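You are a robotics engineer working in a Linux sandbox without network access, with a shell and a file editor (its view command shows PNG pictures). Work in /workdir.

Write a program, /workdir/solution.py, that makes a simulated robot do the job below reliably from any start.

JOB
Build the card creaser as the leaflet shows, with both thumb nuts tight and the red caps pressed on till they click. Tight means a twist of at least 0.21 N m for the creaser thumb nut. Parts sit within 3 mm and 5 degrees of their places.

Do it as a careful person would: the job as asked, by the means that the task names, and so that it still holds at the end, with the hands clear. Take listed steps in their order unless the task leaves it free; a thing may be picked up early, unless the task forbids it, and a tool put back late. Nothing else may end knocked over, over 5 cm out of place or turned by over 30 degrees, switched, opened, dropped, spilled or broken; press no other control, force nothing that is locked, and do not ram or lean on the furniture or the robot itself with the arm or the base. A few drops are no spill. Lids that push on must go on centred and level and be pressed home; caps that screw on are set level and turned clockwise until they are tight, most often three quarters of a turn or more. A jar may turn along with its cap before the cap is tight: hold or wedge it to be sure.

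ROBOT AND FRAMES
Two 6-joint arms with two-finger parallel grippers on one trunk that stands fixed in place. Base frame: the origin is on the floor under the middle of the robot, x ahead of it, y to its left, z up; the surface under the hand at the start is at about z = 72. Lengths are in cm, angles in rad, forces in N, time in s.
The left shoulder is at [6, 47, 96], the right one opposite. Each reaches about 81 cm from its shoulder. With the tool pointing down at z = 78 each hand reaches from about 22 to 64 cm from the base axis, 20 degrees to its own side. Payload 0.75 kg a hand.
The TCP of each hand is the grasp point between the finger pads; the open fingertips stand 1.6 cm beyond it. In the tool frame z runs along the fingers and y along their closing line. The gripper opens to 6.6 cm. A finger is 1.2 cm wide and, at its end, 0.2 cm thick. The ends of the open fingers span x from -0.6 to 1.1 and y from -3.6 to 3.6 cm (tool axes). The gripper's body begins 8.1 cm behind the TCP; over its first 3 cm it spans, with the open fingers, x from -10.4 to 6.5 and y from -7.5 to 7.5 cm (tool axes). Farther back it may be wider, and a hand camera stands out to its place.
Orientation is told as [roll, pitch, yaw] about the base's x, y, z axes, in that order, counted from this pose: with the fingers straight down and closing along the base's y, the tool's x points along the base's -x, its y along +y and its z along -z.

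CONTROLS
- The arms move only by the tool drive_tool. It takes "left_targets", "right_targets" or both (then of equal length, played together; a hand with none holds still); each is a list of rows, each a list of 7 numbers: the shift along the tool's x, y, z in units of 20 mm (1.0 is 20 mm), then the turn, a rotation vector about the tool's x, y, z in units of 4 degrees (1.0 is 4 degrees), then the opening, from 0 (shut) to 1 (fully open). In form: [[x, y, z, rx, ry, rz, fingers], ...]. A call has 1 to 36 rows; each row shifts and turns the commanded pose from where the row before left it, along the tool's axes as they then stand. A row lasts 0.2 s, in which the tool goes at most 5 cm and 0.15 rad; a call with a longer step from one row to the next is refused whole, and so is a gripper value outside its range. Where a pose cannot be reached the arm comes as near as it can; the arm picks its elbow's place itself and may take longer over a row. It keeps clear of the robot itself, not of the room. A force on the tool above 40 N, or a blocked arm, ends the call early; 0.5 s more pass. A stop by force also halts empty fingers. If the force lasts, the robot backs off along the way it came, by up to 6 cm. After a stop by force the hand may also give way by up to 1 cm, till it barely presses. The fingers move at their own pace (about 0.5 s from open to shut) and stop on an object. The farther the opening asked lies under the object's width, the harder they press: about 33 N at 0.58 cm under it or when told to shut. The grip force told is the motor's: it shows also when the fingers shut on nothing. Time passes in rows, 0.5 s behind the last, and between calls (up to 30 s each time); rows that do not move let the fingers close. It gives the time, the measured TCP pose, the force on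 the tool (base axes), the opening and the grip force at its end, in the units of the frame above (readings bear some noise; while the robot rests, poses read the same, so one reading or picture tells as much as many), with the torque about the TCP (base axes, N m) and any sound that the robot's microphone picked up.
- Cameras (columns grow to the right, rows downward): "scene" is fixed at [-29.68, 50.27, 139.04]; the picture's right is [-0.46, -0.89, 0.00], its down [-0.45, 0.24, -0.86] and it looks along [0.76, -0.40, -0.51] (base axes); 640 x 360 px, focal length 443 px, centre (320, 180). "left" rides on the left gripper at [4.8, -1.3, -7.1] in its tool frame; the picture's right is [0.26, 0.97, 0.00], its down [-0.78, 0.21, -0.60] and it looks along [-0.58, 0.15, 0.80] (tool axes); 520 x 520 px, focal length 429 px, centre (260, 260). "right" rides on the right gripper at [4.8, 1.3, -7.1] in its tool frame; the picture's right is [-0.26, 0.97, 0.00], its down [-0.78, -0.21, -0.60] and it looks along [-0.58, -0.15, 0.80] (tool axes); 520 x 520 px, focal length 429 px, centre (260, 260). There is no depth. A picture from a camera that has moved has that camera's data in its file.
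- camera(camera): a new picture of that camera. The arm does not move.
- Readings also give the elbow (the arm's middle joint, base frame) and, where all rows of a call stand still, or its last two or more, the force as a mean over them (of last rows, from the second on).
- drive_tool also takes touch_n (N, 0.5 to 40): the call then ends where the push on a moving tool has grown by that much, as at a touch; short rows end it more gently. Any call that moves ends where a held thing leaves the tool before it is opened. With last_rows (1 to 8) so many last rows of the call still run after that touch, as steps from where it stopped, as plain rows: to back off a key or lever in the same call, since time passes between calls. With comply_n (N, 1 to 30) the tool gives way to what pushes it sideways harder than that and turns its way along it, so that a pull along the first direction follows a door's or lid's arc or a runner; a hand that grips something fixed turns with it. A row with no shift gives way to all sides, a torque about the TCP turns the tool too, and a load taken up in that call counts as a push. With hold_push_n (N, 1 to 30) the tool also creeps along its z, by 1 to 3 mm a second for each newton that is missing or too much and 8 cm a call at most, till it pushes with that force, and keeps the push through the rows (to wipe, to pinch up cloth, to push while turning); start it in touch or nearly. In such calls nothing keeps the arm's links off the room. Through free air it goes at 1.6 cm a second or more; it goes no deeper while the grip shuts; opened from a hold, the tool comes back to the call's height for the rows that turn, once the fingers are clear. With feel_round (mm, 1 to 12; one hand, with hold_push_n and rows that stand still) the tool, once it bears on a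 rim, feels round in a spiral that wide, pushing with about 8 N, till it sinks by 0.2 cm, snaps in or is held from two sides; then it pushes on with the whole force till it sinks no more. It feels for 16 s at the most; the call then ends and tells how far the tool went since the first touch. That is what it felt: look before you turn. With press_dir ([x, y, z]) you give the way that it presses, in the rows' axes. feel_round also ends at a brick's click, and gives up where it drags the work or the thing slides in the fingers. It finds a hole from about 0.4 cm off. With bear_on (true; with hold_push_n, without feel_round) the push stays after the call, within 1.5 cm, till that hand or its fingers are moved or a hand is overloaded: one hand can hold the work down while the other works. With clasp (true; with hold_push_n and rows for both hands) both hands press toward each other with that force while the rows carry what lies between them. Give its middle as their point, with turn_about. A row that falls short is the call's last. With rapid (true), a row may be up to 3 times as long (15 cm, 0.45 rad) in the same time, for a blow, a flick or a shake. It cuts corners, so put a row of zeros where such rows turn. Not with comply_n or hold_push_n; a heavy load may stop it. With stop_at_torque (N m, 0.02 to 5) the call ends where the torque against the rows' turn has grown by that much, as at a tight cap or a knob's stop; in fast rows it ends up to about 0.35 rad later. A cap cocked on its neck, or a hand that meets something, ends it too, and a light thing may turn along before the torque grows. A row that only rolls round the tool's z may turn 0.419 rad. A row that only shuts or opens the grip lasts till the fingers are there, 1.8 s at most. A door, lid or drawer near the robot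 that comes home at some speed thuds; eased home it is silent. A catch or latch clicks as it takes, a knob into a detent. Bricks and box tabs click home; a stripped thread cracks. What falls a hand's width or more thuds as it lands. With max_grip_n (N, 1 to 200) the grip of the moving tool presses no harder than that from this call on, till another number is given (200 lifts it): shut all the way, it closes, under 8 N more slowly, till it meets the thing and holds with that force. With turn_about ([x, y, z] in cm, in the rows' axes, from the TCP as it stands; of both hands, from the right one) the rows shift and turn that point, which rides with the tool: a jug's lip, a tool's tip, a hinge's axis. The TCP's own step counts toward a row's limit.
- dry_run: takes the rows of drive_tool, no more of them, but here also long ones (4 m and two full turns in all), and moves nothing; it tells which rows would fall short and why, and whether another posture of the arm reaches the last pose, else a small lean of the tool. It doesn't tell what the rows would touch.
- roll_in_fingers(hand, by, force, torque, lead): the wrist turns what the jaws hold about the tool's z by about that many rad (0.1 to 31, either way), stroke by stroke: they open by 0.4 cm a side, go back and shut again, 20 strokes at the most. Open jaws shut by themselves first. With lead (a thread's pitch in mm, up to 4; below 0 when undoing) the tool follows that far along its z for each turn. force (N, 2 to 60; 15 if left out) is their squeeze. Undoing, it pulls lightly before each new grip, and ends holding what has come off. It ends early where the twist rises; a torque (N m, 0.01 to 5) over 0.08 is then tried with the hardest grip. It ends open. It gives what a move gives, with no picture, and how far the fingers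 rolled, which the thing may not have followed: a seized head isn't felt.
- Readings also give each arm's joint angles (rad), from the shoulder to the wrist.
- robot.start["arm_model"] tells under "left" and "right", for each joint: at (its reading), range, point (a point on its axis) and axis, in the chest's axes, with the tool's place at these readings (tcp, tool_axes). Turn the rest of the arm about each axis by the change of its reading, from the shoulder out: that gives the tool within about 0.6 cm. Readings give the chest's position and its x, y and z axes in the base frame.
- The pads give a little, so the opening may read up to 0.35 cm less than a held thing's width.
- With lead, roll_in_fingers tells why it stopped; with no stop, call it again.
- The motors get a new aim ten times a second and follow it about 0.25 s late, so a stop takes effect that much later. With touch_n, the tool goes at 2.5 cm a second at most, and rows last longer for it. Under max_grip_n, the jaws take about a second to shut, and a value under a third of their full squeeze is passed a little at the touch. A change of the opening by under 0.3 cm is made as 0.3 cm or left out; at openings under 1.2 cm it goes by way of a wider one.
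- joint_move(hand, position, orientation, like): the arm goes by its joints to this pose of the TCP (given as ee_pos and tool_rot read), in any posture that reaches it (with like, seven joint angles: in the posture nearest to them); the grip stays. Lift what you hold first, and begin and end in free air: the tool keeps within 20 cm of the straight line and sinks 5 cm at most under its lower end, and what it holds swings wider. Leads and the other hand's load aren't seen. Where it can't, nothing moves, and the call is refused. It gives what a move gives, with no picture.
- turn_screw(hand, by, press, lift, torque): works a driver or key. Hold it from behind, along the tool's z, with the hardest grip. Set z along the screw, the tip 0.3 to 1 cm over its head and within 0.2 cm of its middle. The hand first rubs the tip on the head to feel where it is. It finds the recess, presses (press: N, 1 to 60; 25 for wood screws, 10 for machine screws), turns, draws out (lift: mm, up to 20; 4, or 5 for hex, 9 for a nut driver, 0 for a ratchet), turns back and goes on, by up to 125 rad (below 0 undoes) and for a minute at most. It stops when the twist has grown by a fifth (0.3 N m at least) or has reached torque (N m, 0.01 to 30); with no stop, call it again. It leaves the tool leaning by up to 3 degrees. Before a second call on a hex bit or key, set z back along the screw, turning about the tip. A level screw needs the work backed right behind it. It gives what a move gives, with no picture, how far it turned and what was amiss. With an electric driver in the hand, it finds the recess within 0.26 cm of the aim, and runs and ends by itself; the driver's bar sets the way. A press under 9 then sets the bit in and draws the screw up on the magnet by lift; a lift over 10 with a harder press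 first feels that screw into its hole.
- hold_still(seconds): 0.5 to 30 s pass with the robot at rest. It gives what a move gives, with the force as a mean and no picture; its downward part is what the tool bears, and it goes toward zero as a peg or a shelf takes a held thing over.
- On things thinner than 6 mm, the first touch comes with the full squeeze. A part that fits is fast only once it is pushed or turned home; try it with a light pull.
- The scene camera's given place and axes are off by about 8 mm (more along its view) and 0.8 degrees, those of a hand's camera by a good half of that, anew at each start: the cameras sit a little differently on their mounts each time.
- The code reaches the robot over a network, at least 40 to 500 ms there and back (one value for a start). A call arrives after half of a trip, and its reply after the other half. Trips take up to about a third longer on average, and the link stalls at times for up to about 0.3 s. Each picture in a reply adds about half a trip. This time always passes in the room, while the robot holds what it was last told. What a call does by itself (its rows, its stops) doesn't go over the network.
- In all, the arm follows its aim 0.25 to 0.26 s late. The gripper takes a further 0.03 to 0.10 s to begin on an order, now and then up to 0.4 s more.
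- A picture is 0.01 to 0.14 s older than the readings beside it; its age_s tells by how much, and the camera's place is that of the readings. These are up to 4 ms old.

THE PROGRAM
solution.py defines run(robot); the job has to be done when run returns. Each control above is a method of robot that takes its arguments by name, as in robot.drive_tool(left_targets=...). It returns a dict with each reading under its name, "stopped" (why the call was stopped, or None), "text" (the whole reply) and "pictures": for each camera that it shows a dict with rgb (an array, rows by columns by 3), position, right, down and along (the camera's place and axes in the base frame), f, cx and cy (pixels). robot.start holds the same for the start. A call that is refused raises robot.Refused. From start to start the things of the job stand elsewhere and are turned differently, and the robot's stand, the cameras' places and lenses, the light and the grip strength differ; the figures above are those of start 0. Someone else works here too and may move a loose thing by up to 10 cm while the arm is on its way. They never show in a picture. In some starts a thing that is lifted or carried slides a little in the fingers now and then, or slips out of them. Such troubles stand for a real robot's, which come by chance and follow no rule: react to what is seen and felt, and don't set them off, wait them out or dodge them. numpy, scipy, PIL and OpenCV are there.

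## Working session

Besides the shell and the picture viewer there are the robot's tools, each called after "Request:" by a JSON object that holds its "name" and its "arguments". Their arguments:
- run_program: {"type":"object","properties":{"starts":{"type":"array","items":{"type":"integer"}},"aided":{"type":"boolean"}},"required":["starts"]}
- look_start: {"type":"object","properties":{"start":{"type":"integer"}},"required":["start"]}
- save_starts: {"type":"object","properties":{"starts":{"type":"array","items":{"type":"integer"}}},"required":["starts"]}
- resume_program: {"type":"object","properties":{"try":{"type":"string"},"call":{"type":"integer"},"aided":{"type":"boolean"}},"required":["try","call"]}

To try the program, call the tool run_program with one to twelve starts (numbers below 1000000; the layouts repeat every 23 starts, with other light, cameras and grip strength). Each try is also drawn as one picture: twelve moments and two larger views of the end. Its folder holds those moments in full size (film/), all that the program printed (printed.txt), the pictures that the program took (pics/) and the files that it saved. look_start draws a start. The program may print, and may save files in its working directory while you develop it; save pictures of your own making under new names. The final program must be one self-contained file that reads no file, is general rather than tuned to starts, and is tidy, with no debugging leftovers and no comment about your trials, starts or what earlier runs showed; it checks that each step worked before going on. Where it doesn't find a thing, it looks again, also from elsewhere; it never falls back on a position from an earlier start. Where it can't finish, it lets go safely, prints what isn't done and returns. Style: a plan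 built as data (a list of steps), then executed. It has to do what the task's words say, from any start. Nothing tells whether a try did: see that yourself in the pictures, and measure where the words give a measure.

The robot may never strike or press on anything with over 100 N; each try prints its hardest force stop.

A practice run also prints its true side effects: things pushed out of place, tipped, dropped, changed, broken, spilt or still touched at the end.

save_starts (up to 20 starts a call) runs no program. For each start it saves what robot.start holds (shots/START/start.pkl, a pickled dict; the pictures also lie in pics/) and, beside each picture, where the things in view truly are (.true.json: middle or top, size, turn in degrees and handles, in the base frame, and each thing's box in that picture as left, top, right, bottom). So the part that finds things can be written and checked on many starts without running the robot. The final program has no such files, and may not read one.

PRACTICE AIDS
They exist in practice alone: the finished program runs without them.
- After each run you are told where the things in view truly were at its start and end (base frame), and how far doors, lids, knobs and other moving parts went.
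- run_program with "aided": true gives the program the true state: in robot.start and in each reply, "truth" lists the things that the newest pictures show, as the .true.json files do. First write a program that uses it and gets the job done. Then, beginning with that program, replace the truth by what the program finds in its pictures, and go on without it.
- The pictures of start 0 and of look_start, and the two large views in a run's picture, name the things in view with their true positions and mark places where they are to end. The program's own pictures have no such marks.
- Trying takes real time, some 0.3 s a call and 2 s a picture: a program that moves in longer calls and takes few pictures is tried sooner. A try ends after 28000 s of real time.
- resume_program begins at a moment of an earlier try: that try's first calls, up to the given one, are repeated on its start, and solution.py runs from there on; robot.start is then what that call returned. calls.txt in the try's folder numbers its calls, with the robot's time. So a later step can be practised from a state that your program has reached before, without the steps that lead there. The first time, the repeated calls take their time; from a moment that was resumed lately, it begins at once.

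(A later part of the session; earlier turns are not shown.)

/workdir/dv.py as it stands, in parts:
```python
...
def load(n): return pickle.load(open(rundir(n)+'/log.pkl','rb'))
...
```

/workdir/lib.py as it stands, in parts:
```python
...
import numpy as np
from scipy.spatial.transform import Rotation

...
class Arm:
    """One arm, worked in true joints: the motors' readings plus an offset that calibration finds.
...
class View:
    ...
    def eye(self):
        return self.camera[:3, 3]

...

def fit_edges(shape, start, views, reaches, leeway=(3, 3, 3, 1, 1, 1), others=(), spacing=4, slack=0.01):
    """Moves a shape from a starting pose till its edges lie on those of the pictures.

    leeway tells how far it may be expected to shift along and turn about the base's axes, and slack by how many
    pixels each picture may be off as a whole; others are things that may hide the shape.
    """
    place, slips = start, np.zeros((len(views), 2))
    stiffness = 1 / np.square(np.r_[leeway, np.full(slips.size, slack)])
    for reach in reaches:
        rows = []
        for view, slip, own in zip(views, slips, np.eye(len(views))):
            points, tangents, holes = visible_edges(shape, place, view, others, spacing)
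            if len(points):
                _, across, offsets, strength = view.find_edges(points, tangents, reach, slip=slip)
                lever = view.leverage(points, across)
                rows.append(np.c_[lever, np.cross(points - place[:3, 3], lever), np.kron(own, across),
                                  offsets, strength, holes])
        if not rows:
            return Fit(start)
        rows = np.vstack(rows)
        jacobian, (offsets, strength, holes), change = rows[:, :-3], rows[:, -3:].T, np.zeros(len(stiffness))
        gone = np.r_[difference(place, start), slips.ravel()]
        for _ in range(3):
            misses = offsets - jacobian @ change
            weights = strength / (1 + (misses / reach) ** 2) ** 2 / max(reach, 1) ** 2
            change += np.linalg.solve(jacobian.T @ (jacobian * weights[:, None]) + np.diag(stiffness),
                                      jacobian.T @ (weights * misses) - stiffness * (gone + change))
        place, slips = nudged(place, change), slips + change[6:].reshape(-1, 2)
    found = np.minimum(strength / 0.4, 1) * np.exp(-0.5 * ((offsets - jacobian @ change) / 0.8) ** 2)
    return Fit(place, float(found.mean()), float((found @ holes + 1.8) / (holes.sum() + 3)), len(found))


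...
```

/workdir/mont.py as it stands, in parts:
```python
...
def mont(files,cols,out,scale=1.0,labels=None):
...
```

```bash
cd /workdir; cat src/i_plan.py src/m_bench.py dev/hooks.py dev/survey.py dev/ctl.py; cat dv.py sv.py mont.py t20.py
```

```text
# ---------------------------------------------------------------- planning grips

FINGER_TIP = np.array([0.337, 0, 1.6])
TILTS = np.radians(np.arange(-140, 141, 10))
DEPTHS = (1.0, 0.7, 0.5, 0.35, 0.2, 0.1)
HOVER = 4.5
FLIP = pose(rotation=about(0, np.pi))


@dataclass
class Seat:
    """Where a part is to end. It goes on from above: at first touch it is entry cm higher than at the end."""
    pose: np.ndarray
    entry: float


def open_gap(kind, play=1.8):
    return round(min(kind.width + play, OPEN_GAP), 1)


def backed(tools, by):
    """Tool poses drawn back along their fingers."""
    return shifted(tools, -np.asarray(by)[..., None] * tools[..., :3, 2])


@functools.cache
def grips(kind):
    """Tool poses in a part's frame, with the fingertips just at a hold, and what speaks against each."""
    poses = np.array([pose((x, 0, z), facing(0, tilt)) @ pose(-FINGER_TIP) for x, z in kind.holds for tilt in TILTS])
    costs = np.add.outer(0.3 * np.arange(len(kind.holds)), 0.3 * (TILTS < -0.1)).ravel()
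    balls = gripper_balls(open_gap(kind))
    body = balls[balls[:, 2] < -7]
    room = np.array([(kind.shape.distance(apply(backed(grip, -1), body[:, :3])) - body[:, 3]).min() for grip in poses])
    return poses[room > 0.3], costs[room > 0.3]


def posture_cost(links, *stations):
    """How awkward it is for an arm to pass through these poses; the first is the one that it works at."""
    lean, roll = np.arccos(np.clip(-stations[0][..., 2, 2], -1, 1)), np.abs(stations[0][..., 2, 1])
    strain = np.max([links.strain(links.joints(tools)) for tools in stations], 0)
    return np.where((lean < 1.15) & (roll < 0.65), strain + lean ** 2 + 3 * roll ** 2, np.inf)


def room_cost(room):
    return np.where(room > 0.12, 3 * np.maximum(0.8 - room, 0) ** 2, np.inf)


@dataclass
class Pick:
    """A way to take a part: the tool's pose, the opening to come with, and which of the kind's grips results."""
    cost: float
    tool: np.ndarray
    gap: float
    grip: int


def picks_at(links, kind, place, things, play, skew):
    """The best pick for each grip, with so much play between the open fingers and the hand turned by skew."""
    poses, costs = grips(kind)
    holds = (poses @ pose(FINGER_TIP))[:, :3, 3]
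    poses = pose(holds, turn(skew)) @ pose(-holds) @ poses
    frames = np.concatenate([spun(place @ side, kind.spins) for side in (pose(), FLIP)[:1 + kind.reversible]])
    tools = frames @ poses[:, None]
    cost = posture_cost(links, backed(tools, -0.5), shifted(tools, 4 * Z)) + costs[:, None]
    gap = open_gap(kind, play + 3 * norm(skew))
    balls, left = gripper_balls(gap), np.isfinite(cost)
    for depth in DEPTHS:
        pads = [(backed(poses, -depth) @ pose(FINGER_TIP + (0, side * (kind.width / 2 - 0.25), -0.1)))[:, :3, 3] for side in (1, -1)]
        fits = left & (np.max([kind.shape.distance(pad) for pad in pads], 0) < -0.04)[:, None]
        fits[fits] = clearance(backed(tools[fits], -depth), balls[balls[:, 2] > 0], things, 1) > 0.12
        tools[fits], left = backed(tools[fits], -depth), left & ~fits
        cost[fits] += 3 * max(0.5 - depth, 0) ** 2
    cost[left] = np.inf
    for back in (0, HOVER / 2, HOVER):
        left = np.isfinite(cost)
        cost[left] += room_cost(clearance(backed(tools[left], back), balls[balls[:, 2] <= (2 if back else 0)], things, 1))
    extra = 0.5 * (1.8 - play) + 4 * norm(skew)
    return [Pick(cost[grip, k] + extra, tools[grip, k], gap, grip) for grip, k in enumerate(cost.argmin(1))
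            if np.isfinite(cost[grip, k])]


def pick_options(links, kind, place, things, thorough=True):
    """The ways to take a part from a place; narrow openings and skewed grips come in only where no easy way is."""
    skews = [way * by * X for way in (1, -1) for by in (0.2, 0.4)]
    if kind is BRIDGE:
        skews = [(roll, 0, way * by) for way in (1, -1) for by in (0.2, 0.4, 0.6) for roll in (0, 0.12, -0.12)]
    picks = []
    for tier in [[(1.8, 0 * X)], [(0.9, 0 * X)], [(0.9, skew) for skew in skews]][:3 if thorough else 1]:
        if min([pick.cost for pick in picks], default=np.inf) > 1.8:
            picks += [pick for play, skew in tier for pick in picks_at(links, kind, place, things, play, np.array(skew))]
    return picks


def seat_options(links, kind, seat, poses, things):
    """For each grip, the cost of the best way to bring a part to its seat, that tool pose, and how far over it to let go."""
    tools = spun(seat.pose, kind.spins) @ poses[:, None]
    cost = posture_cost(links, tools, shifted(tools, (seat.entry + 2.5) * Z))
    balls, drop = gripper_balls(open_gap(kind, 0.8)), np.zeros(cost.shape)
    heights = np.linspace(seat.entry + 2, 0, int(seat.entry) + 3)
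    going = np.isfinite(cost)
    for height, above in zip(heights, np.r_[np.inf, heights]):
        room = np.full(cost.shape, np.inf)
        room[going] = clearance(shifted(tools[going], height * Z), balls, things, 1)
        stopped = room < 0.12
        drop[stopped], going = above, going & ~stopped
        cost[going] += room_cost(room[going]) / len(heights) * 3
    may_drop = seat.entry - kind.height if kind in (WHEEL, RING, SLEEVE) else 0
    cost = np.where(drop <= max(may_drop, 0), cost + 0.5 * drop, np.inf)
    best = np.arange(len(poses)), cost.argmin(1)
    return cost[best], tools[best], drop[best]


# ---------------------------------------------------------------- looking about

AIM_PIXEL = np.array([0.0, -0.13, 1.0])
CALIBRATION_LOOKS = ((0, -25, 36), (0, 15, 24), (60, 25, 26), (110, -10, 30), (20, 35, 24), (-60, 25, 26),
                     (-110, -10, 26), (-20, -30, 22))
BACKDROP = Shape(blocks=[((26, -90, -3), (60, 90, 30)), ((12, 48, -3), (60, 90, 30))])
ANYTHING = Shape(blocks=[((10, -90, 0), (100, 90, 86))])


class Bench:
    """The two arms, and what they know of the things before them."""

    def __init__(self, robot):
        self.arms = {hand: Arm(robot, hand) for hand in HANDS}
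        self.fixed, self.parts = [Thing(ANYTHING, pose())], []
        self.base, self.sightings, self.parked = None, [], set()

    def things(self, *but):
        return [thing for thing in self.fixed + self.parts if thing not in but]

    def travel(self, arm, goal, speed=3.0):
        """Takes an arm to a posture through free air, with the other one out of its way."""
        for other in self.arms.values():
            if other is not arm:
                self.park(other)
        self.parked.discard(arm)
        self.swing(arm, goal, speed)

    def swing(self, arm, goal, speed):
        path = free_path(arm.links, arm.joints, goal, gripper_balls(round(arm.gap, 1)), self.things())
        if path is None or not arm.follow(path, speed):
            raise Setback(f"the {arm.hand} arm found no free way")

    def park(self, arm):
        if arm not in self.parked:
            side = np.sign(arm.links.shoulder[1])
            self.swing(arm, arm.links.joints(pose(arm.links.shoulder + (23, -3 * side, 8), facing(-0.2 * side, 0))), 3.5)
            self.parked.add(arm)

    def viewpoint(self, arm, target, swing, tilt, distance):
        """The posture, as near as can be to the wanted one, whose camera has the target in the picture's clear part.

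        swing is the heading counted from the way that the arm reaches.
        """
        swings, tilts, distances = (a.ravel() for a in np.meshgrid(
            swing + np.radians(np.arange(-90, 91, 15)), np.radians(np.arange(-40, 41, 10)), distance * np.array([1, 1.2, 1.45])))
        reach = target - arm.links.shoulder
        rotations = facing(np.arctan2(reach[1], reach[0]) + swings, tilts)
        aim = arm.mount[:3, 3] + distances[:, None] * (arm.mount[:3, :3] @ unit(AIM_PIXEL))
        tools = pose(target - (rotations @ aim[..., None])[..., 0], rotations)
        joints = arm.links.joints(tools)
        cost = 0.3 * arm.links.strain(joints) + (swings - swing) ** 2 + 3 * (tilts - tilt) ** 2 + 3 * np.log(distances / distance)
        for k in np.argsort(cost)[:np.isfinite(cost).sum()]:
            if clearance(tools[k:k + 1], gripper_balls(OPEN_GAP), self.things())[0] > 2.5:
                return joints[k]
        raise Setback(f"the {arm.hand} arm can't get a look at {np.round(target)}")

    def look_at(self, arm, target, swing, tilt, distance):
        self.travel(arm, self.viewpoint(arm, np.asarray(target, float), np.radians(swing), np.radians(tilt), distance))
        return arm.look()

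    def sight(self, view):
        """Adds a picture to the calibration if it shows the base."""
        if self.base is None:
            guesses = base_guesses(view, np.radians(np.arange(0, 360, 10)))[:6]
        else:
            yaw = np.arctan2(self.base[1, 0], self.base[0, 0])
            guesses = [self.base, *base_guesses(view, yaw + np.array([-0.1, 0, 0.1]))[:2]]
        seen = sight_base(view, guesses)
        if seen is not None:
            self.sightings.append((view, inverse(view.camera) @ seen))
            self.recalibrate(seen if self.base is None else self.base)

    def recalibrate(self, base, finger_reaches=()):
        self.base, misses = calibrate(list(self.arms.values()), self.sightings, base, finger_reaches)
        if misses.max() > 3 and len(misses) > 4:
            del self.sightings[misses.argmax()]
            self.recalibrate(self.base, finger_reaches)

    def survey(self):
        """Finds the base, calibrates each arm on it and takes pictures of all of the board."""
        views = []
        for hand in ("right", "left"):
            arm = self.arms[hand]
            side = np.sign(arm.links.shoulder[1])
            for x, y in itertools.product((43, 55, 32), (0, 18, -12, 35)):
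                if self.base is None:
                    self.sight(self.look_at(arm, (x, side * y, PLATE_Z), 0, -20, 42))
            if self.base is None:
                continue
            for look in CALIBRATION_LOOKS:
                views.append(self.look_at(arm, apply(self.base, BASE_MIDDLE + 2 * Z), *look))
                self.sight(views[-1])
            for x, y, swing in ((-7, 14, 0), (12, 12, 0), (12, 34, 0), (-7, 36, 0)):
                views.append(self.look_at(arm, apply(self.base, np.array([x, side * y, -1.6])), swing, -20, 36))
        self.recalibrate(self.base, (10, 7, 5, 3, 2, 1.5))
        return views
import pickle as _pickle, time as _time, sys as _sys
np.set_printoptions(precision=3, suppress=True, linewidth=200)
def _strip(r):
    r = dict(r)
    if 'pictures' in r:
        r['pictures'] = {h: {k: v for k, v in p.items() if k != 'rgb'} for h, p in r['pictures'].items()}
    return r
class Logged:
    def __init__(s, robot):
        s._r = robot; s.start = robot.start; s.Refused = robot.Refused; s.log = [('start', {}, _strip(robot.start))]; s.notes = []
    def __getattr__(s, name):
        if name.startswith('_'): raise AttributeError(name)
        def call(**k):
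            try: r = getattr(s._r, name)(**k)
            except s.Refused as e:
                s.log.append((name, k, {'refused': str(e)})); raise
            s.log.append((name, k, _strip(r))); return r
        return call
    def remark(s, *a): s.notes.append((len(s.log) - 1, *a))
    def save(s): _pickle.dump((s.log, s.notes), open('log.pkl', 'wb'))
def run(robot):
    robot = Logged(robot)
    try:
        b = Bench(robot)
        b.survey()
        _, m = calibrate(list(b.arms.values()), b.sightings, b.base, (1.5,))
        print(len(m), m.max().round(2), difference(b.base, pose())[[0, 1, 5]])
        robot.remark('cal', b.base, {h: (a.offset, a.mount, a.given_mount) for h, a in b.arms.items()})
    finally:
        robot.save()
def run(robot):
    robot = Logged(robot)
    try:
        def step(tag, row, n=1):
            r = robot.drive_tool(right_targets=[[*row, 1.0]] * n)
            robot.remark(tag, r['right_ee_pos'], r['right_tool_rot'], r['right_joint angles'])
        u = 1e-3 / ROW_TURN
        robot.joint_move(hand='right', position=[36, -47, 95], orientation=[0, 0, 0.0])
        for k in range(45): step('rz', [0, 0, 0, 0, 0, u])
        robot.joint_move(hand='right', position=[36, -47, 95], orientation=[0, -0.3, 0.0])
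        for k in range(40): step('ry', [0, 0, 0, 0, u, 0])
        robot.joint_move(hand='right', position=[36, -47, 95], orientation=[0, -0.3, 2.0])
        for k in range(45): step('rz2', [0, 0, 0, 0, 0, u])
    finally:
        robot.save()
import pickle,glob,cv2,numpy as np,os
from mont import mont
np.set_printoptions(precision=3,suppress=True,linewidth=200)
def rundir(n): return glob.glob(f'/workdir/runs/{n}*')[0] if not os.path.isdir(f'/workdir/runs/{n}') else f'/workdir/runs/{n}'
def load(n): return pickle.load(open(rundir(n)+'/log.pkl','rb'))
import functools
@functools.cache
def picmap(n):
    L,_=load(n);fs=sorted((f for f in glob.glob(rundir(n)+'/pics/*.png') if not os.path.basename(f).startswith('000')),key=lambda f:int(os.path.basename(f).split('_')[0]))
    idx=[i for i,l in enumerate(L) if l[0]=='camera'];assert len(idx)==len(fs),(len(idx),len(fs));return dict(zip(idx,fs))
def with_rgb(n,i,r):
    r=dict(r)
    if 'pictures' in r:
        r['pictures']={h:dict(p,rgb=cv2.imread(picmap(n)[i] if i else f'{rundir(n)}/pics/000_{h}.png')[...,::-1].copy()) for h,p in r['pictures'].items()}
    return r
class Fake:
    def __init__(s,start): s.start=start
def canvas(v,z=1): return cv2.resize(np.clip(v.image[...,::-1],0,255).astype(np.uint8),None,fx=z,fy=z,interpolation=cv2.INTER_CUBIC)
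def dots(im,px,z=1,col=(0,255,0),r=6):
    for u in (px+0.5)*z-0.5:
        if np.abs(u).max()<1e4: cv2.circle(im,(int(round(u[0]*8)),int(round(u[1]*8))),r,col,-1,cv2.LINE_AA,3)
    return im
def overlay(v,items,z=1,im=None,col=(0,255,0)):
    import lib
    im=canvas(v,z) if im is None else im
    for shape,place in items:
        p,*_=lib.visible_edges(shape,place,v,(),4)
        dots(im,v.project(p),z,col)
    return im
from lib import *
from dv import *
import lib
RUNS=[f'016_start{k}' for k in range(12)]+[f'017_start{k}' for k in range(12,23)]
def arms_of(run):
    L,N=load(run);cal=[n for n in N if n[1]=='cal'][0];st=L[0][2];arms={}
    for h in HANDS:
        a=Arm.__new__(Arm);a.hand=h;a.links=Links(st['arm_model'][h],st['chest position']);a.offset,a.mount,a.given_mount=cal[3][h];a.gap=6.59;arms[h]=a
    return cal[2],arms,L
def views_of(run):
    base,arms,L=arms_of(run);V=[]
    for i,(k,a,r) in enumerate(L):
        if k=='camera' and i>4:
            h=a['camera'];v=View(with_rgb(run,i,r)['pictures'][h],arms[h]);v.truth=r.get('truth');V.append(v)
    if base[2,3]<74.9:
        base=shifted(base,0.2*Z)
        for a in arms.values(): a.links.shoulder=a.links.shoulder+0.2*Z
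        for v in V: v.refresh()
    return base,V
def prep(run):
    base,V=views_of(run)
    gb=apply(base,np.array(list(itertools.product(np.arange(-6,3,1.),np.arange(-8,8,1.),[0]))))
    for h in HANDS:
        vs=[v for v in V if v.arm.hand==h]
        vs[0].arm.grey=np.median(np.vstack([v.pick(v.image,v.project(gb))[v.shows(gb)] for v in vs]),0)
    return base,V
def crop(v,part,size=110,z=2,draw=True):
    u=v.project(part.centre);r=int(max(18,1.25*norm(part.shape.half)*v.focal/norm(v.eye-part.centre)));z=size/r
    M=np.array([[z,0,size-z*u[0]],[0,z,size-z*u[1]]])
    im=cv2.warpAffine(np.clip(v.image[...,::-1],0,255).astype(np.uint8),M,(2*size,2*size),flags=cv2.INTER_CUBIC)
    if draw:
        p,*_=lib.visible_edges(part.shape,part.pose,v,(),4);q=v.project(p)*z+M[:,2]
        dots(im,q,1,(0,255,0),8)
    return im
import sys,cv2,numpy as np
def mont(files,cols,out,scale=1.0,labels=None):
    ims=[cv2.imread(f) if isinstance(f,str) else f for f in files]
    ims=[cv2.resize(i,None,fx=scale,fy=scale,interpolation=cv2.INTER_CUBIC if scale>1 else cv2.INTER_AREA) for i in ims]
    h=max(i.shape[0] for i in ims);w=max(i.shape[1] for i in ims)
    rows=(len(ims)+cols-1)//cols
    M=np.zeros((rows*h,cols*w,3),np.uint8)
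    for k,i in enumerate(ims):
        r,c=divmod(k,cols);M[r*h:r*h+i.shape[0],c*w:c*w+i.shape[1]]=i
        if labels: cv2.putText(M,str(labels[k]),(c*w+4,r*h+18),0,0.6,(0,255,255),2)
    cv2.imwrite(out,M)
from sv import *
import sys,time,pickle
T=pickle.load(open('truth.pkl','rb'))
def one(run):
    base,V=prep(run);t0=time.time()
    ax=[t for t in T[run] if 'axle' in t['name']][0]['centre']
    W=base@inverse(pose((ax[0]-10.6,ax[1]+18.55,75.0)))
    ground=[Thing(BOARD,base),Thing(BASE,base)];s=run
    res={}
    rack=find_rack(V,base[:2,3]+(-17,-47),base[:2,3]+(23,47),ground);s+=f' {difference(rack,base).round(2)[[0,1,2,5]]}'
    others=ground+[Part(AXLE,rack@pose(a)) for a in AXLES_IN_RACK]+[Part(GUIDE,rack@pose(GUIDE_IN_RACK)),Thing(RACK,rack)];res['rack']=[(rack,1)]
    for kind in LOOSE_KINDS:
        P=find_parts(kind,V,base[:2,3]+(-17,-47),base[:2,3]+(23,47),ground,others,kind.count);others+=P[:kind.count]
        res[kind.name]=[(p.pose,p.score) for p in P]
        tr=[t for t in T[run] if t['name'].split()[-1]=={'bridge':'plate'}.get(kind.name,kind.name)]
        s+=f'\n  {kind.name}:'
        for j,p in enumerate(P[:kind.count+1]):
            s+=f' {p.score:.2f}'[1 if 0 else 0:].replace('0.','.') if j>=kind.count-2 else ''
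            if j==kind.count: continue
            if tr:
                d=[norm(apply(W,np.array(t['centre']))-p.centre) for t in tr];k=np.argmin(d);tilt=np.degrees(angle(p.axis,Z))
                if kind.reversible: tilt=min(tilt,180-tilt)
                if d[k]>0.7 or abs(tilt-tr[k]['tilt'])>8: s+=f'({d[k]:.1f},{tilt:.0f}/{tr[k]["tilt"]})'
            else: s+=f'[{np.degrees(angle(p.axis,Z)):.0f}]'
    return s+f' t={time.time()-t0:.0f}',res
if __name__=='__main__':
    from multiprocessing import Pool
    runs=[RUNS[int(a)] for a in sys.argv[1:]] or RUNS
    R={}
    with Pool(2) as p:
        for run,(s,res) in zip(runs,p.imap(one,runs)): print(s.replace('\n  ',' | '),flush=True);R[run]=res
    pickle.dump(R,open('found.pkl','wb'))
```

View /workdir/start0/pics/000_scene.png

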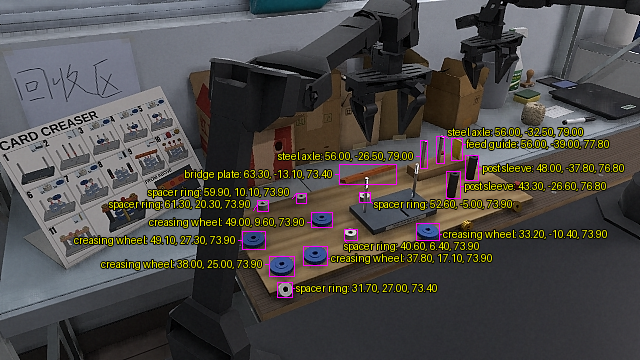

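```bash
cd /workdir; ls v | head -80; ls runs | head -60; ls shots | head -30; cat t27.py t29.py
```

```text
a.png
b.png
m0.png
m1.png
m2.png
m3.png
002_start1
004_start0
005_start0
005_start3
005_start5
006_start3
006_start5
007_start0
008_start0
010_start4
011_start4
012_start30
012_start4
013_start0
014_start4
015_start0
016_start0
016_start1
016_start10
016_start11
016_start2
016_start3
016_start4
016_start5
016_start6
016_start7
016_start8
016_start9
017_start12
017_start13
017_start14
017_start15
017_start16
017_start17
017_start18
017_start19
017_start20
017_start21
017_start22
0
1
10
11
12
13
14
15
16
17
18
19
2
20
21
22
23
24
25
3
4
46
5
6
7
8
9
from sv import *
import pickle,time,sys
R=pickle.load(open('found.pkl','rb'));K={k.name:k for k in LOOSE_KINDS}
def world(k):
    run=RUNS[k];base,arms,_=arms_of(run);base=shifted(base,0.2*Z)
    rack=R[run]['rack'][0][0]
    parts=[Part(AXLE,rack@pose(a)) for a in AXLES_IN_RACK]+[Part(GUIDE,rack@pose(GUIDE_IN_RACK))]
    for n,kind in K.items(): parts+=[Part(kind,spun(p,np.pi/2) if kind is BRIDGE else p,s) for p,s in R[run][n][:kind.count]]
    return base,arms,[Thing(BOARD,base),Thing(BASE,base),Thing(RACK,rack)],parts
if __name__=='__main__':
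    base,arms,fixed,parts=world(int(sys.argv[1]))
    for p in parts:
        s=f'{p.kind.name:7s}{(p.centre-base[:3,3]).round()} tilt {np.degrees(angle(p.axis,Z)):.0f}';t=time.time()
        for h,a in arms.items():
            c,tools=pick_options(a.links,p.kind,p.pose,fixed+[q for q in parts if q is not p])
            g=grips(p.kind)[0];ph=np.degrees(np.arctan2(g[:,0,2],-g[:,2,2]))[np.isfinite(c)].round().astype(int)
            s+=f'  {h} {c.min():.2f} {(int(ph.min()),int(ph.max())) if len(ph) else ""}'
        print(s,f'{time.time()-t:.2f}s')
    for kind,seat in((AXLE,Seat(base@pose((0,2.2,3.75)),1.5)),(WHEEL,Seat(base@pose((0,2.2,.7)),9)),(RING,Seat(base@pose((0,-2.2,.7)),9))):
        ax=[Part(AXLE,base@pose((0,y,3.75))) for y in(2.2,-2.2)] if kind is not AXLE else []
        for h,a in arms.items():
            t=time.time();g=grips(kind)[0];c,tools,drop=seat_options(a.links,kind,seat,backed(g,-.5),fixed+ax+parts[2:]);ph=np.degrees(np.arctan2(g[:,0,2],-g[:,2,2])).round().astype(int)
            print(kind.name,h,[(int(p),round(float(x),1),round(float(d),1)) for p,x,d in zip(ph,c,drop) if np.isfinite(x)][:12],f'{time.time()-t:.2f}s')
from t27 import *
def best(arms,p,things): return min([q.cost for a in arms.values() for q in pick_options(a.links,p.kind,p.pose,things)],default=np.inf)
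def one(k):
    base,arms,fixed,parts=world(k);s=f'{k} base {base[:2,3].round()}'
    built=[Part(AXLE,base@pose((0,y,3.75))) for y in(2.2,-2.2)]
    stack=[Thing(round_shape(sharp((2.57,0),(2.57,7))),base@pose((0,y,0))) for y in(2.2,-2.2)]
    for j,p in enumerate(parts):
        extra=[] if p.kind is AXLE else built if p.kind in(RING,WHEEL) else built+stack
        oth=[q for q in parts if q is not p]
        c=best(arms,p,fixed+extra+oth)
        if c>2.5:
            c0=best(arms,p,fixed+oth)
            c1=best(arms,p,fixed)
            d=inverse(base)@p.pose
            s+=f'\n    {j} {p.kind.name} {d[:3,3].round(1)} axis {d[:3,0 if p.kind is BRIDGE else 2].round(2)} {c:.1f} early {c0:.1f} alone {c1:.1f}'
    return s
from multiprocessing import Pool
with Pool(2) as P:
    for s in P.imap(one,range(23)):
        if '\n' in s: print(s)
```

```bash
cd /workdir; cat > t30.py <<'E'
import cv2,glob,numpy as np
from mont import mont
ims=[];lab=[]
for k in [0,1,2,3,4,5,6,7,8,9,10,11,12,13,14,15,16,17,18,19,20,21,22,23,24,25,46]:
    f=glob.glob(f'shots/{k}/pics/*scene.png')
    if f: ims.append(cv2.imread(f[0])[60:320,0:320]);lab.append(k)
mont(ims[:24],6,'v/a.png',1.0,lab)
E
python3 t30.py
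```

```text
(no output)
```

View /workdir/v/a.png

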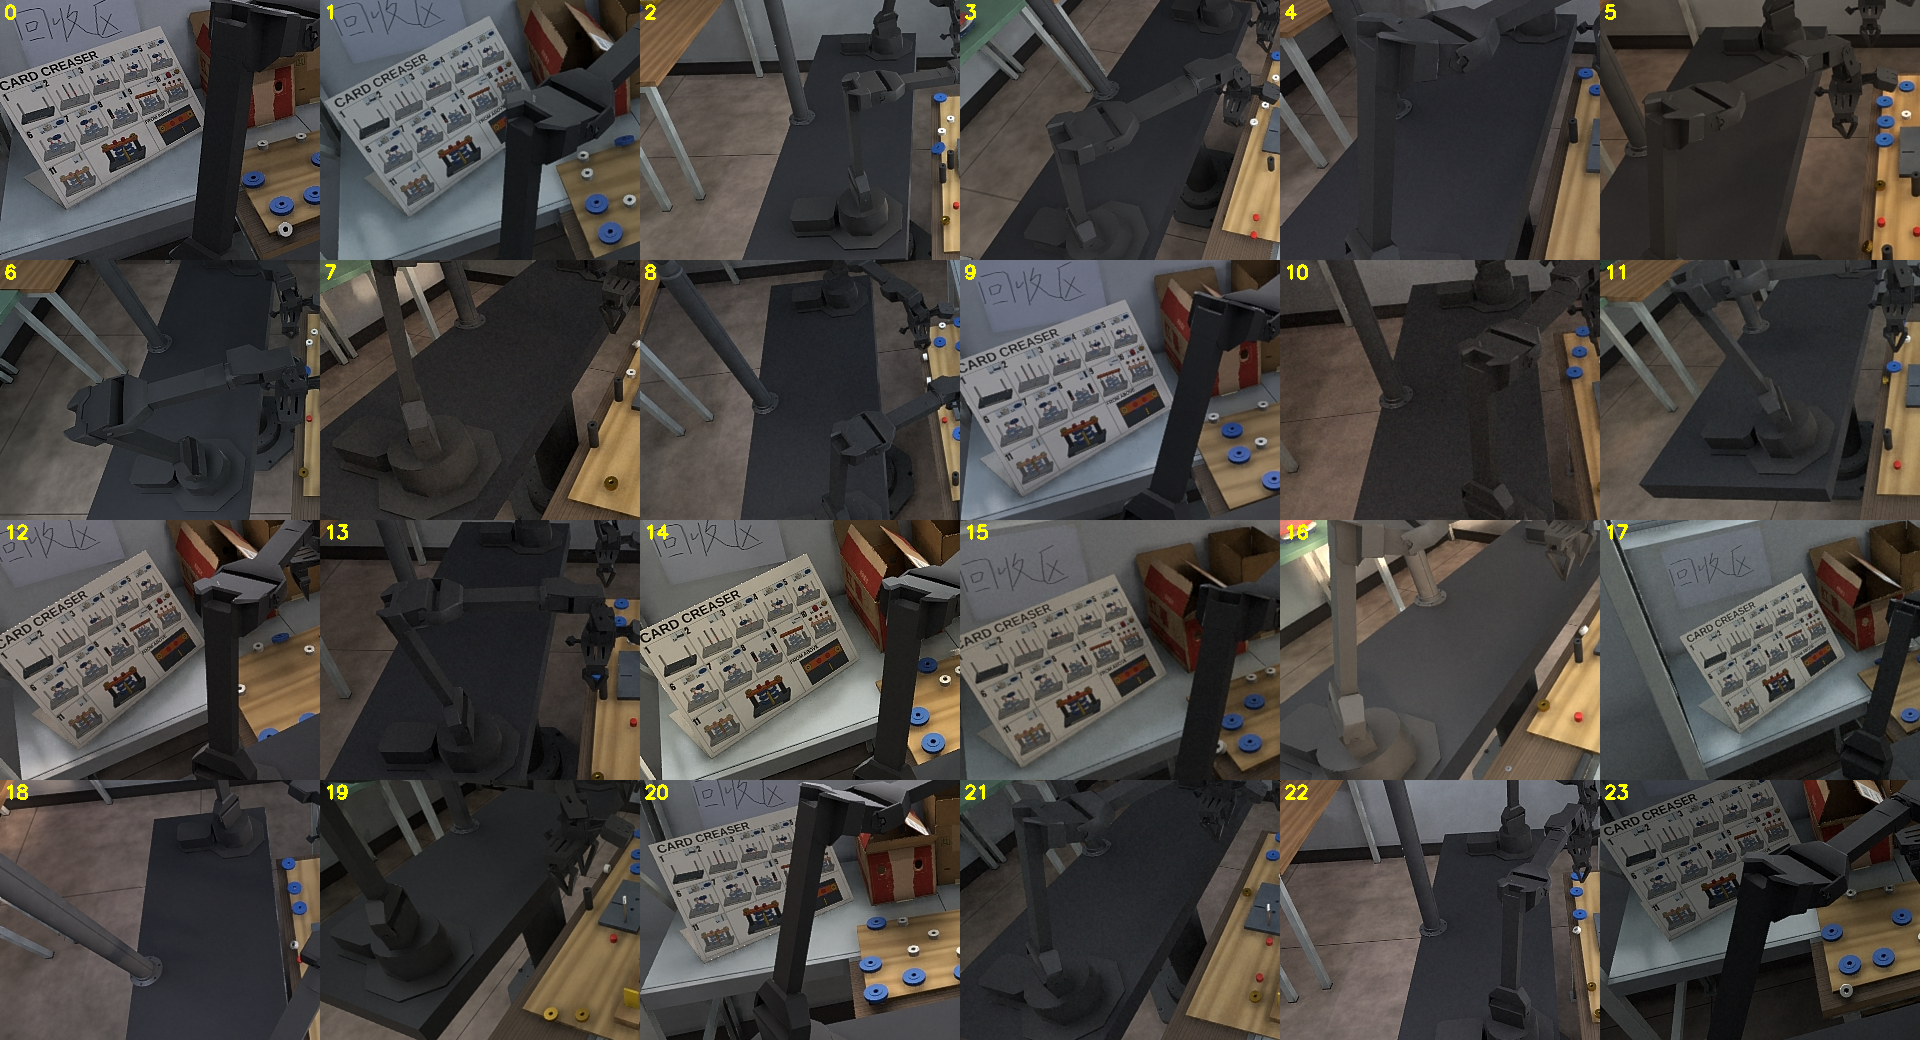

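```bash
cd /workdir; cat > build.py <<'E'
"""python3 build.py            -> lib.py
python3 build.py final       -> clean solution.py
python3 build.py dev a b [ck=RUN:NAME] [set:X=1] -> solution.py with hooks + dev/a.py ... and an embedded checkpoint"""
import sys,glob,base64,re
src=''.join(open(f).read() for f in sorted(glob.glob('/workdir/src/*.py')))
open('/workdir/lib.py','w').write(src+'\n\ndef trace(*a,**k): pass\ndef checkpoint(*a): pass\n')
args=sys.argv[1:]
if args==['final']:
    open('/workdir/solution.py','w').write(''.join(l for l in src.splitlines(True) if not l.rstrip().endswith('#DEV')))
elif args:
    extra='\n\n'+open('/workdir/dev/hooks.py').read()
    for a in args:
        if a.startswith('ck='):
            run,name=a[3:].split(':');f=glob.glob(f'/workdir/runs/{run}*/ck_{name}_*.pkl')[0]
            extra+=f'\nSAVED = {base64.b64encode(open(f,"rb").read())!r}\nFIRST_CALL = {int(f.split("_")[-1][:-4])}\n';print(f)
        elif a.startswith('set:'): extra+='\n'+a[4:]+'\n'
        elif a!='dev': extra+='\n\n'+open(f'/workdir/dev/{a}.py').read()
    open('/workdir/solution.py','w').write(src+extra)
E
cat > dev/hooks.py <<'E'
import pickle as _pickle, time as _time, sys as _sys, io as _io, base64 as _b64, traceback as _tb
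np.set_printoptions(precision=2, suppress=True, linewidth=250)
SAVED, FIRST_CALL, ROBOT = None, 0, None
def _strip(r):
    r = dict(r)
    if 'pictures' in r:
        r['pictures'] = {h: {k: v for k, v in p.items() if k != 'rgb'} for h, p in r['pictures'].items()}
    return r
class Logged:
    def __init__(s, robot):
        global ROBOT
        ROBOT = s
        s._r = robot; s.start = robot.start; s.Refused = robot.Refused; s.log = [('start', {}, _strip(robot.start))]; s.notes = []; s.lines = []; s.clock = 0
    def __getattr__(s, name):
        if name.startswith('_'): raise AttributeError(name)
        def call(**k):
            try: r = getattr(s._r, name)(**k)
            except s.Refused as e:
                s.log.append((name, k, {'refused': str(e)})); raise
            s.log.append((name, k, _strip(r))); s.clock = r.get('clock', s.clock)
            if r.get('stopped') or any('sound' in key or 'reach' in key for key in r):
                trace('!', name, r.get('stopped'), [(key, r[key]) for key in r if 'sound' in key or 'reach' in key])
            return r
        return call
    def remark(s, *a): s.notes.append((len(s.log) - 1, *a))
    def save(s):
        _pickle.dump((s.log, s.notes), open('log.pkl', 'wb')); open('trace.txt', 'w').write('\n'.join(s.lines) + '\n')
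def trace(*a, **k):
    ROBOT.lines.append(f'{FIRST_CALL + len(ROBOT.log) - 1} {ROBOT.clock:.0f}s ' + ' '.join(f'{x:.2f}' if isinstance(x, float) else str(x) for x in a))
    if k: ROBOT.remark(a[0], _dumps(k))
def _dumps(thing):
    names = {id(v): n for n, v in globals().items() if isinstance(v, (Kind, Shape)) or (callable(v) and getattr(v, '__module__', None) == Arm.__module__)}
    names[id(ROBOT)] = 'ROBOT'
    class P(_pickle.Pickler):
        def persistent_id(s, o):
            if isinstance(o, View): return 'None'
            return names.get(id(o))
    f = _io.BytesIO(); P(f).dump(thing); return f.getvalue()
def checkpoint(bench, name):
    open(f'ck_{name}_{FIRST_CALL + len(ROBOT.log) - 1}.pkl', 'wb').write(_dumps(bench))
def restore():
    class U(_pickle.Unpickler):
        def persistent_load(s, n): return globals().get(n)
    bench = U(_io.BytesIO(_b64.b64decode(SAVED))).load()
    bench.sightings = []
    return bench
E
python3 - <<'E'
import re
p='/workdir/src/f_view.py';s=open(p).read()
s=s.replace('''def fit_edges(shape, start, views, reaches, leeway=(3, 3, 3, 1, 1, 1), others=(), spacing=4, slack=0.01):''','''def fit_edges(shape, start, views, reaches, leeway, others=(), spacing=4, slack=0.01, axes=np.eye(3)):''')
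s=s.replace('''along and turn about the base's axes, and slack by how many''','''along and turn about the axes, and slack by how many''')
s=s.replace('''    stiffness = 1 / np.square(np.r_[leeway, np.full(slips.size, slack)])
''','''    turned = block_diag(axes, axes, np.eye(slips.size))
    stiffness = turned / np.square(np.r_[leeway, np.repeat(np.broadcast_to(slack, len(views)), 2)]) @ turned.T
''')
s=s.replace("+ np.diag(stiffness),","+ stiffness,").replace("- stiffness * (gone + change))","- stiffness @ (gone + change))")
open(p,'w').write(s)
p='/workdir/src/a_geom.py';s=open(p).read()
s=s.replace("from scipy.spatial","from scipy.linalg import block_diag\nfrom scipy.spatial")
open(p,'w').write(s)
E
head -30 runs/016_start3/calls.txt; tail -3 runs/016_start3/calls.txt; python3 -c "
from dv import *
L,N=load('016_start3');print(len(L));print(L[8][2]['text']);print(list(L[8][2]))"
```

```text
1 2.2 s hold_still
2 2.5 s camera
3 4.9 s hold_still
4 5.2 s camera
5 9.3 s drive_tool
6 13.3 s drive_tool
7 14.7 s hold_still
8 15.0 s camera
9 18.1 s drive_tool
10 19.4 s hold_still
11 19.8 s camera
12 22.9 s drive_tool
13 24.2 s hold_still
14 24.5 s camera
15 29.7 s drive_tool
16 31.0 s hold_still
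17 31.3 s camera
18 36.9 s drive_tool
19 38.2 s hold_still
20 38.5 s camera
21 46.0 s drive_tool
22 47.3 s hold_still
23 47.7 s camera
24 52.8 s drive_tool
25 54.1 s hold_still
26 54.4 s camera
27 61.3 s drive_tool
28 62.7 s hold_still
29 63.0 s camera
30 71.5 s drive_tool
79 176.6 s drive_tool
80 177.9 s hold_still
81 178.4 s camera
82
taken
['stopped', 'text', 'taken', 'truth', 'pictures']
```

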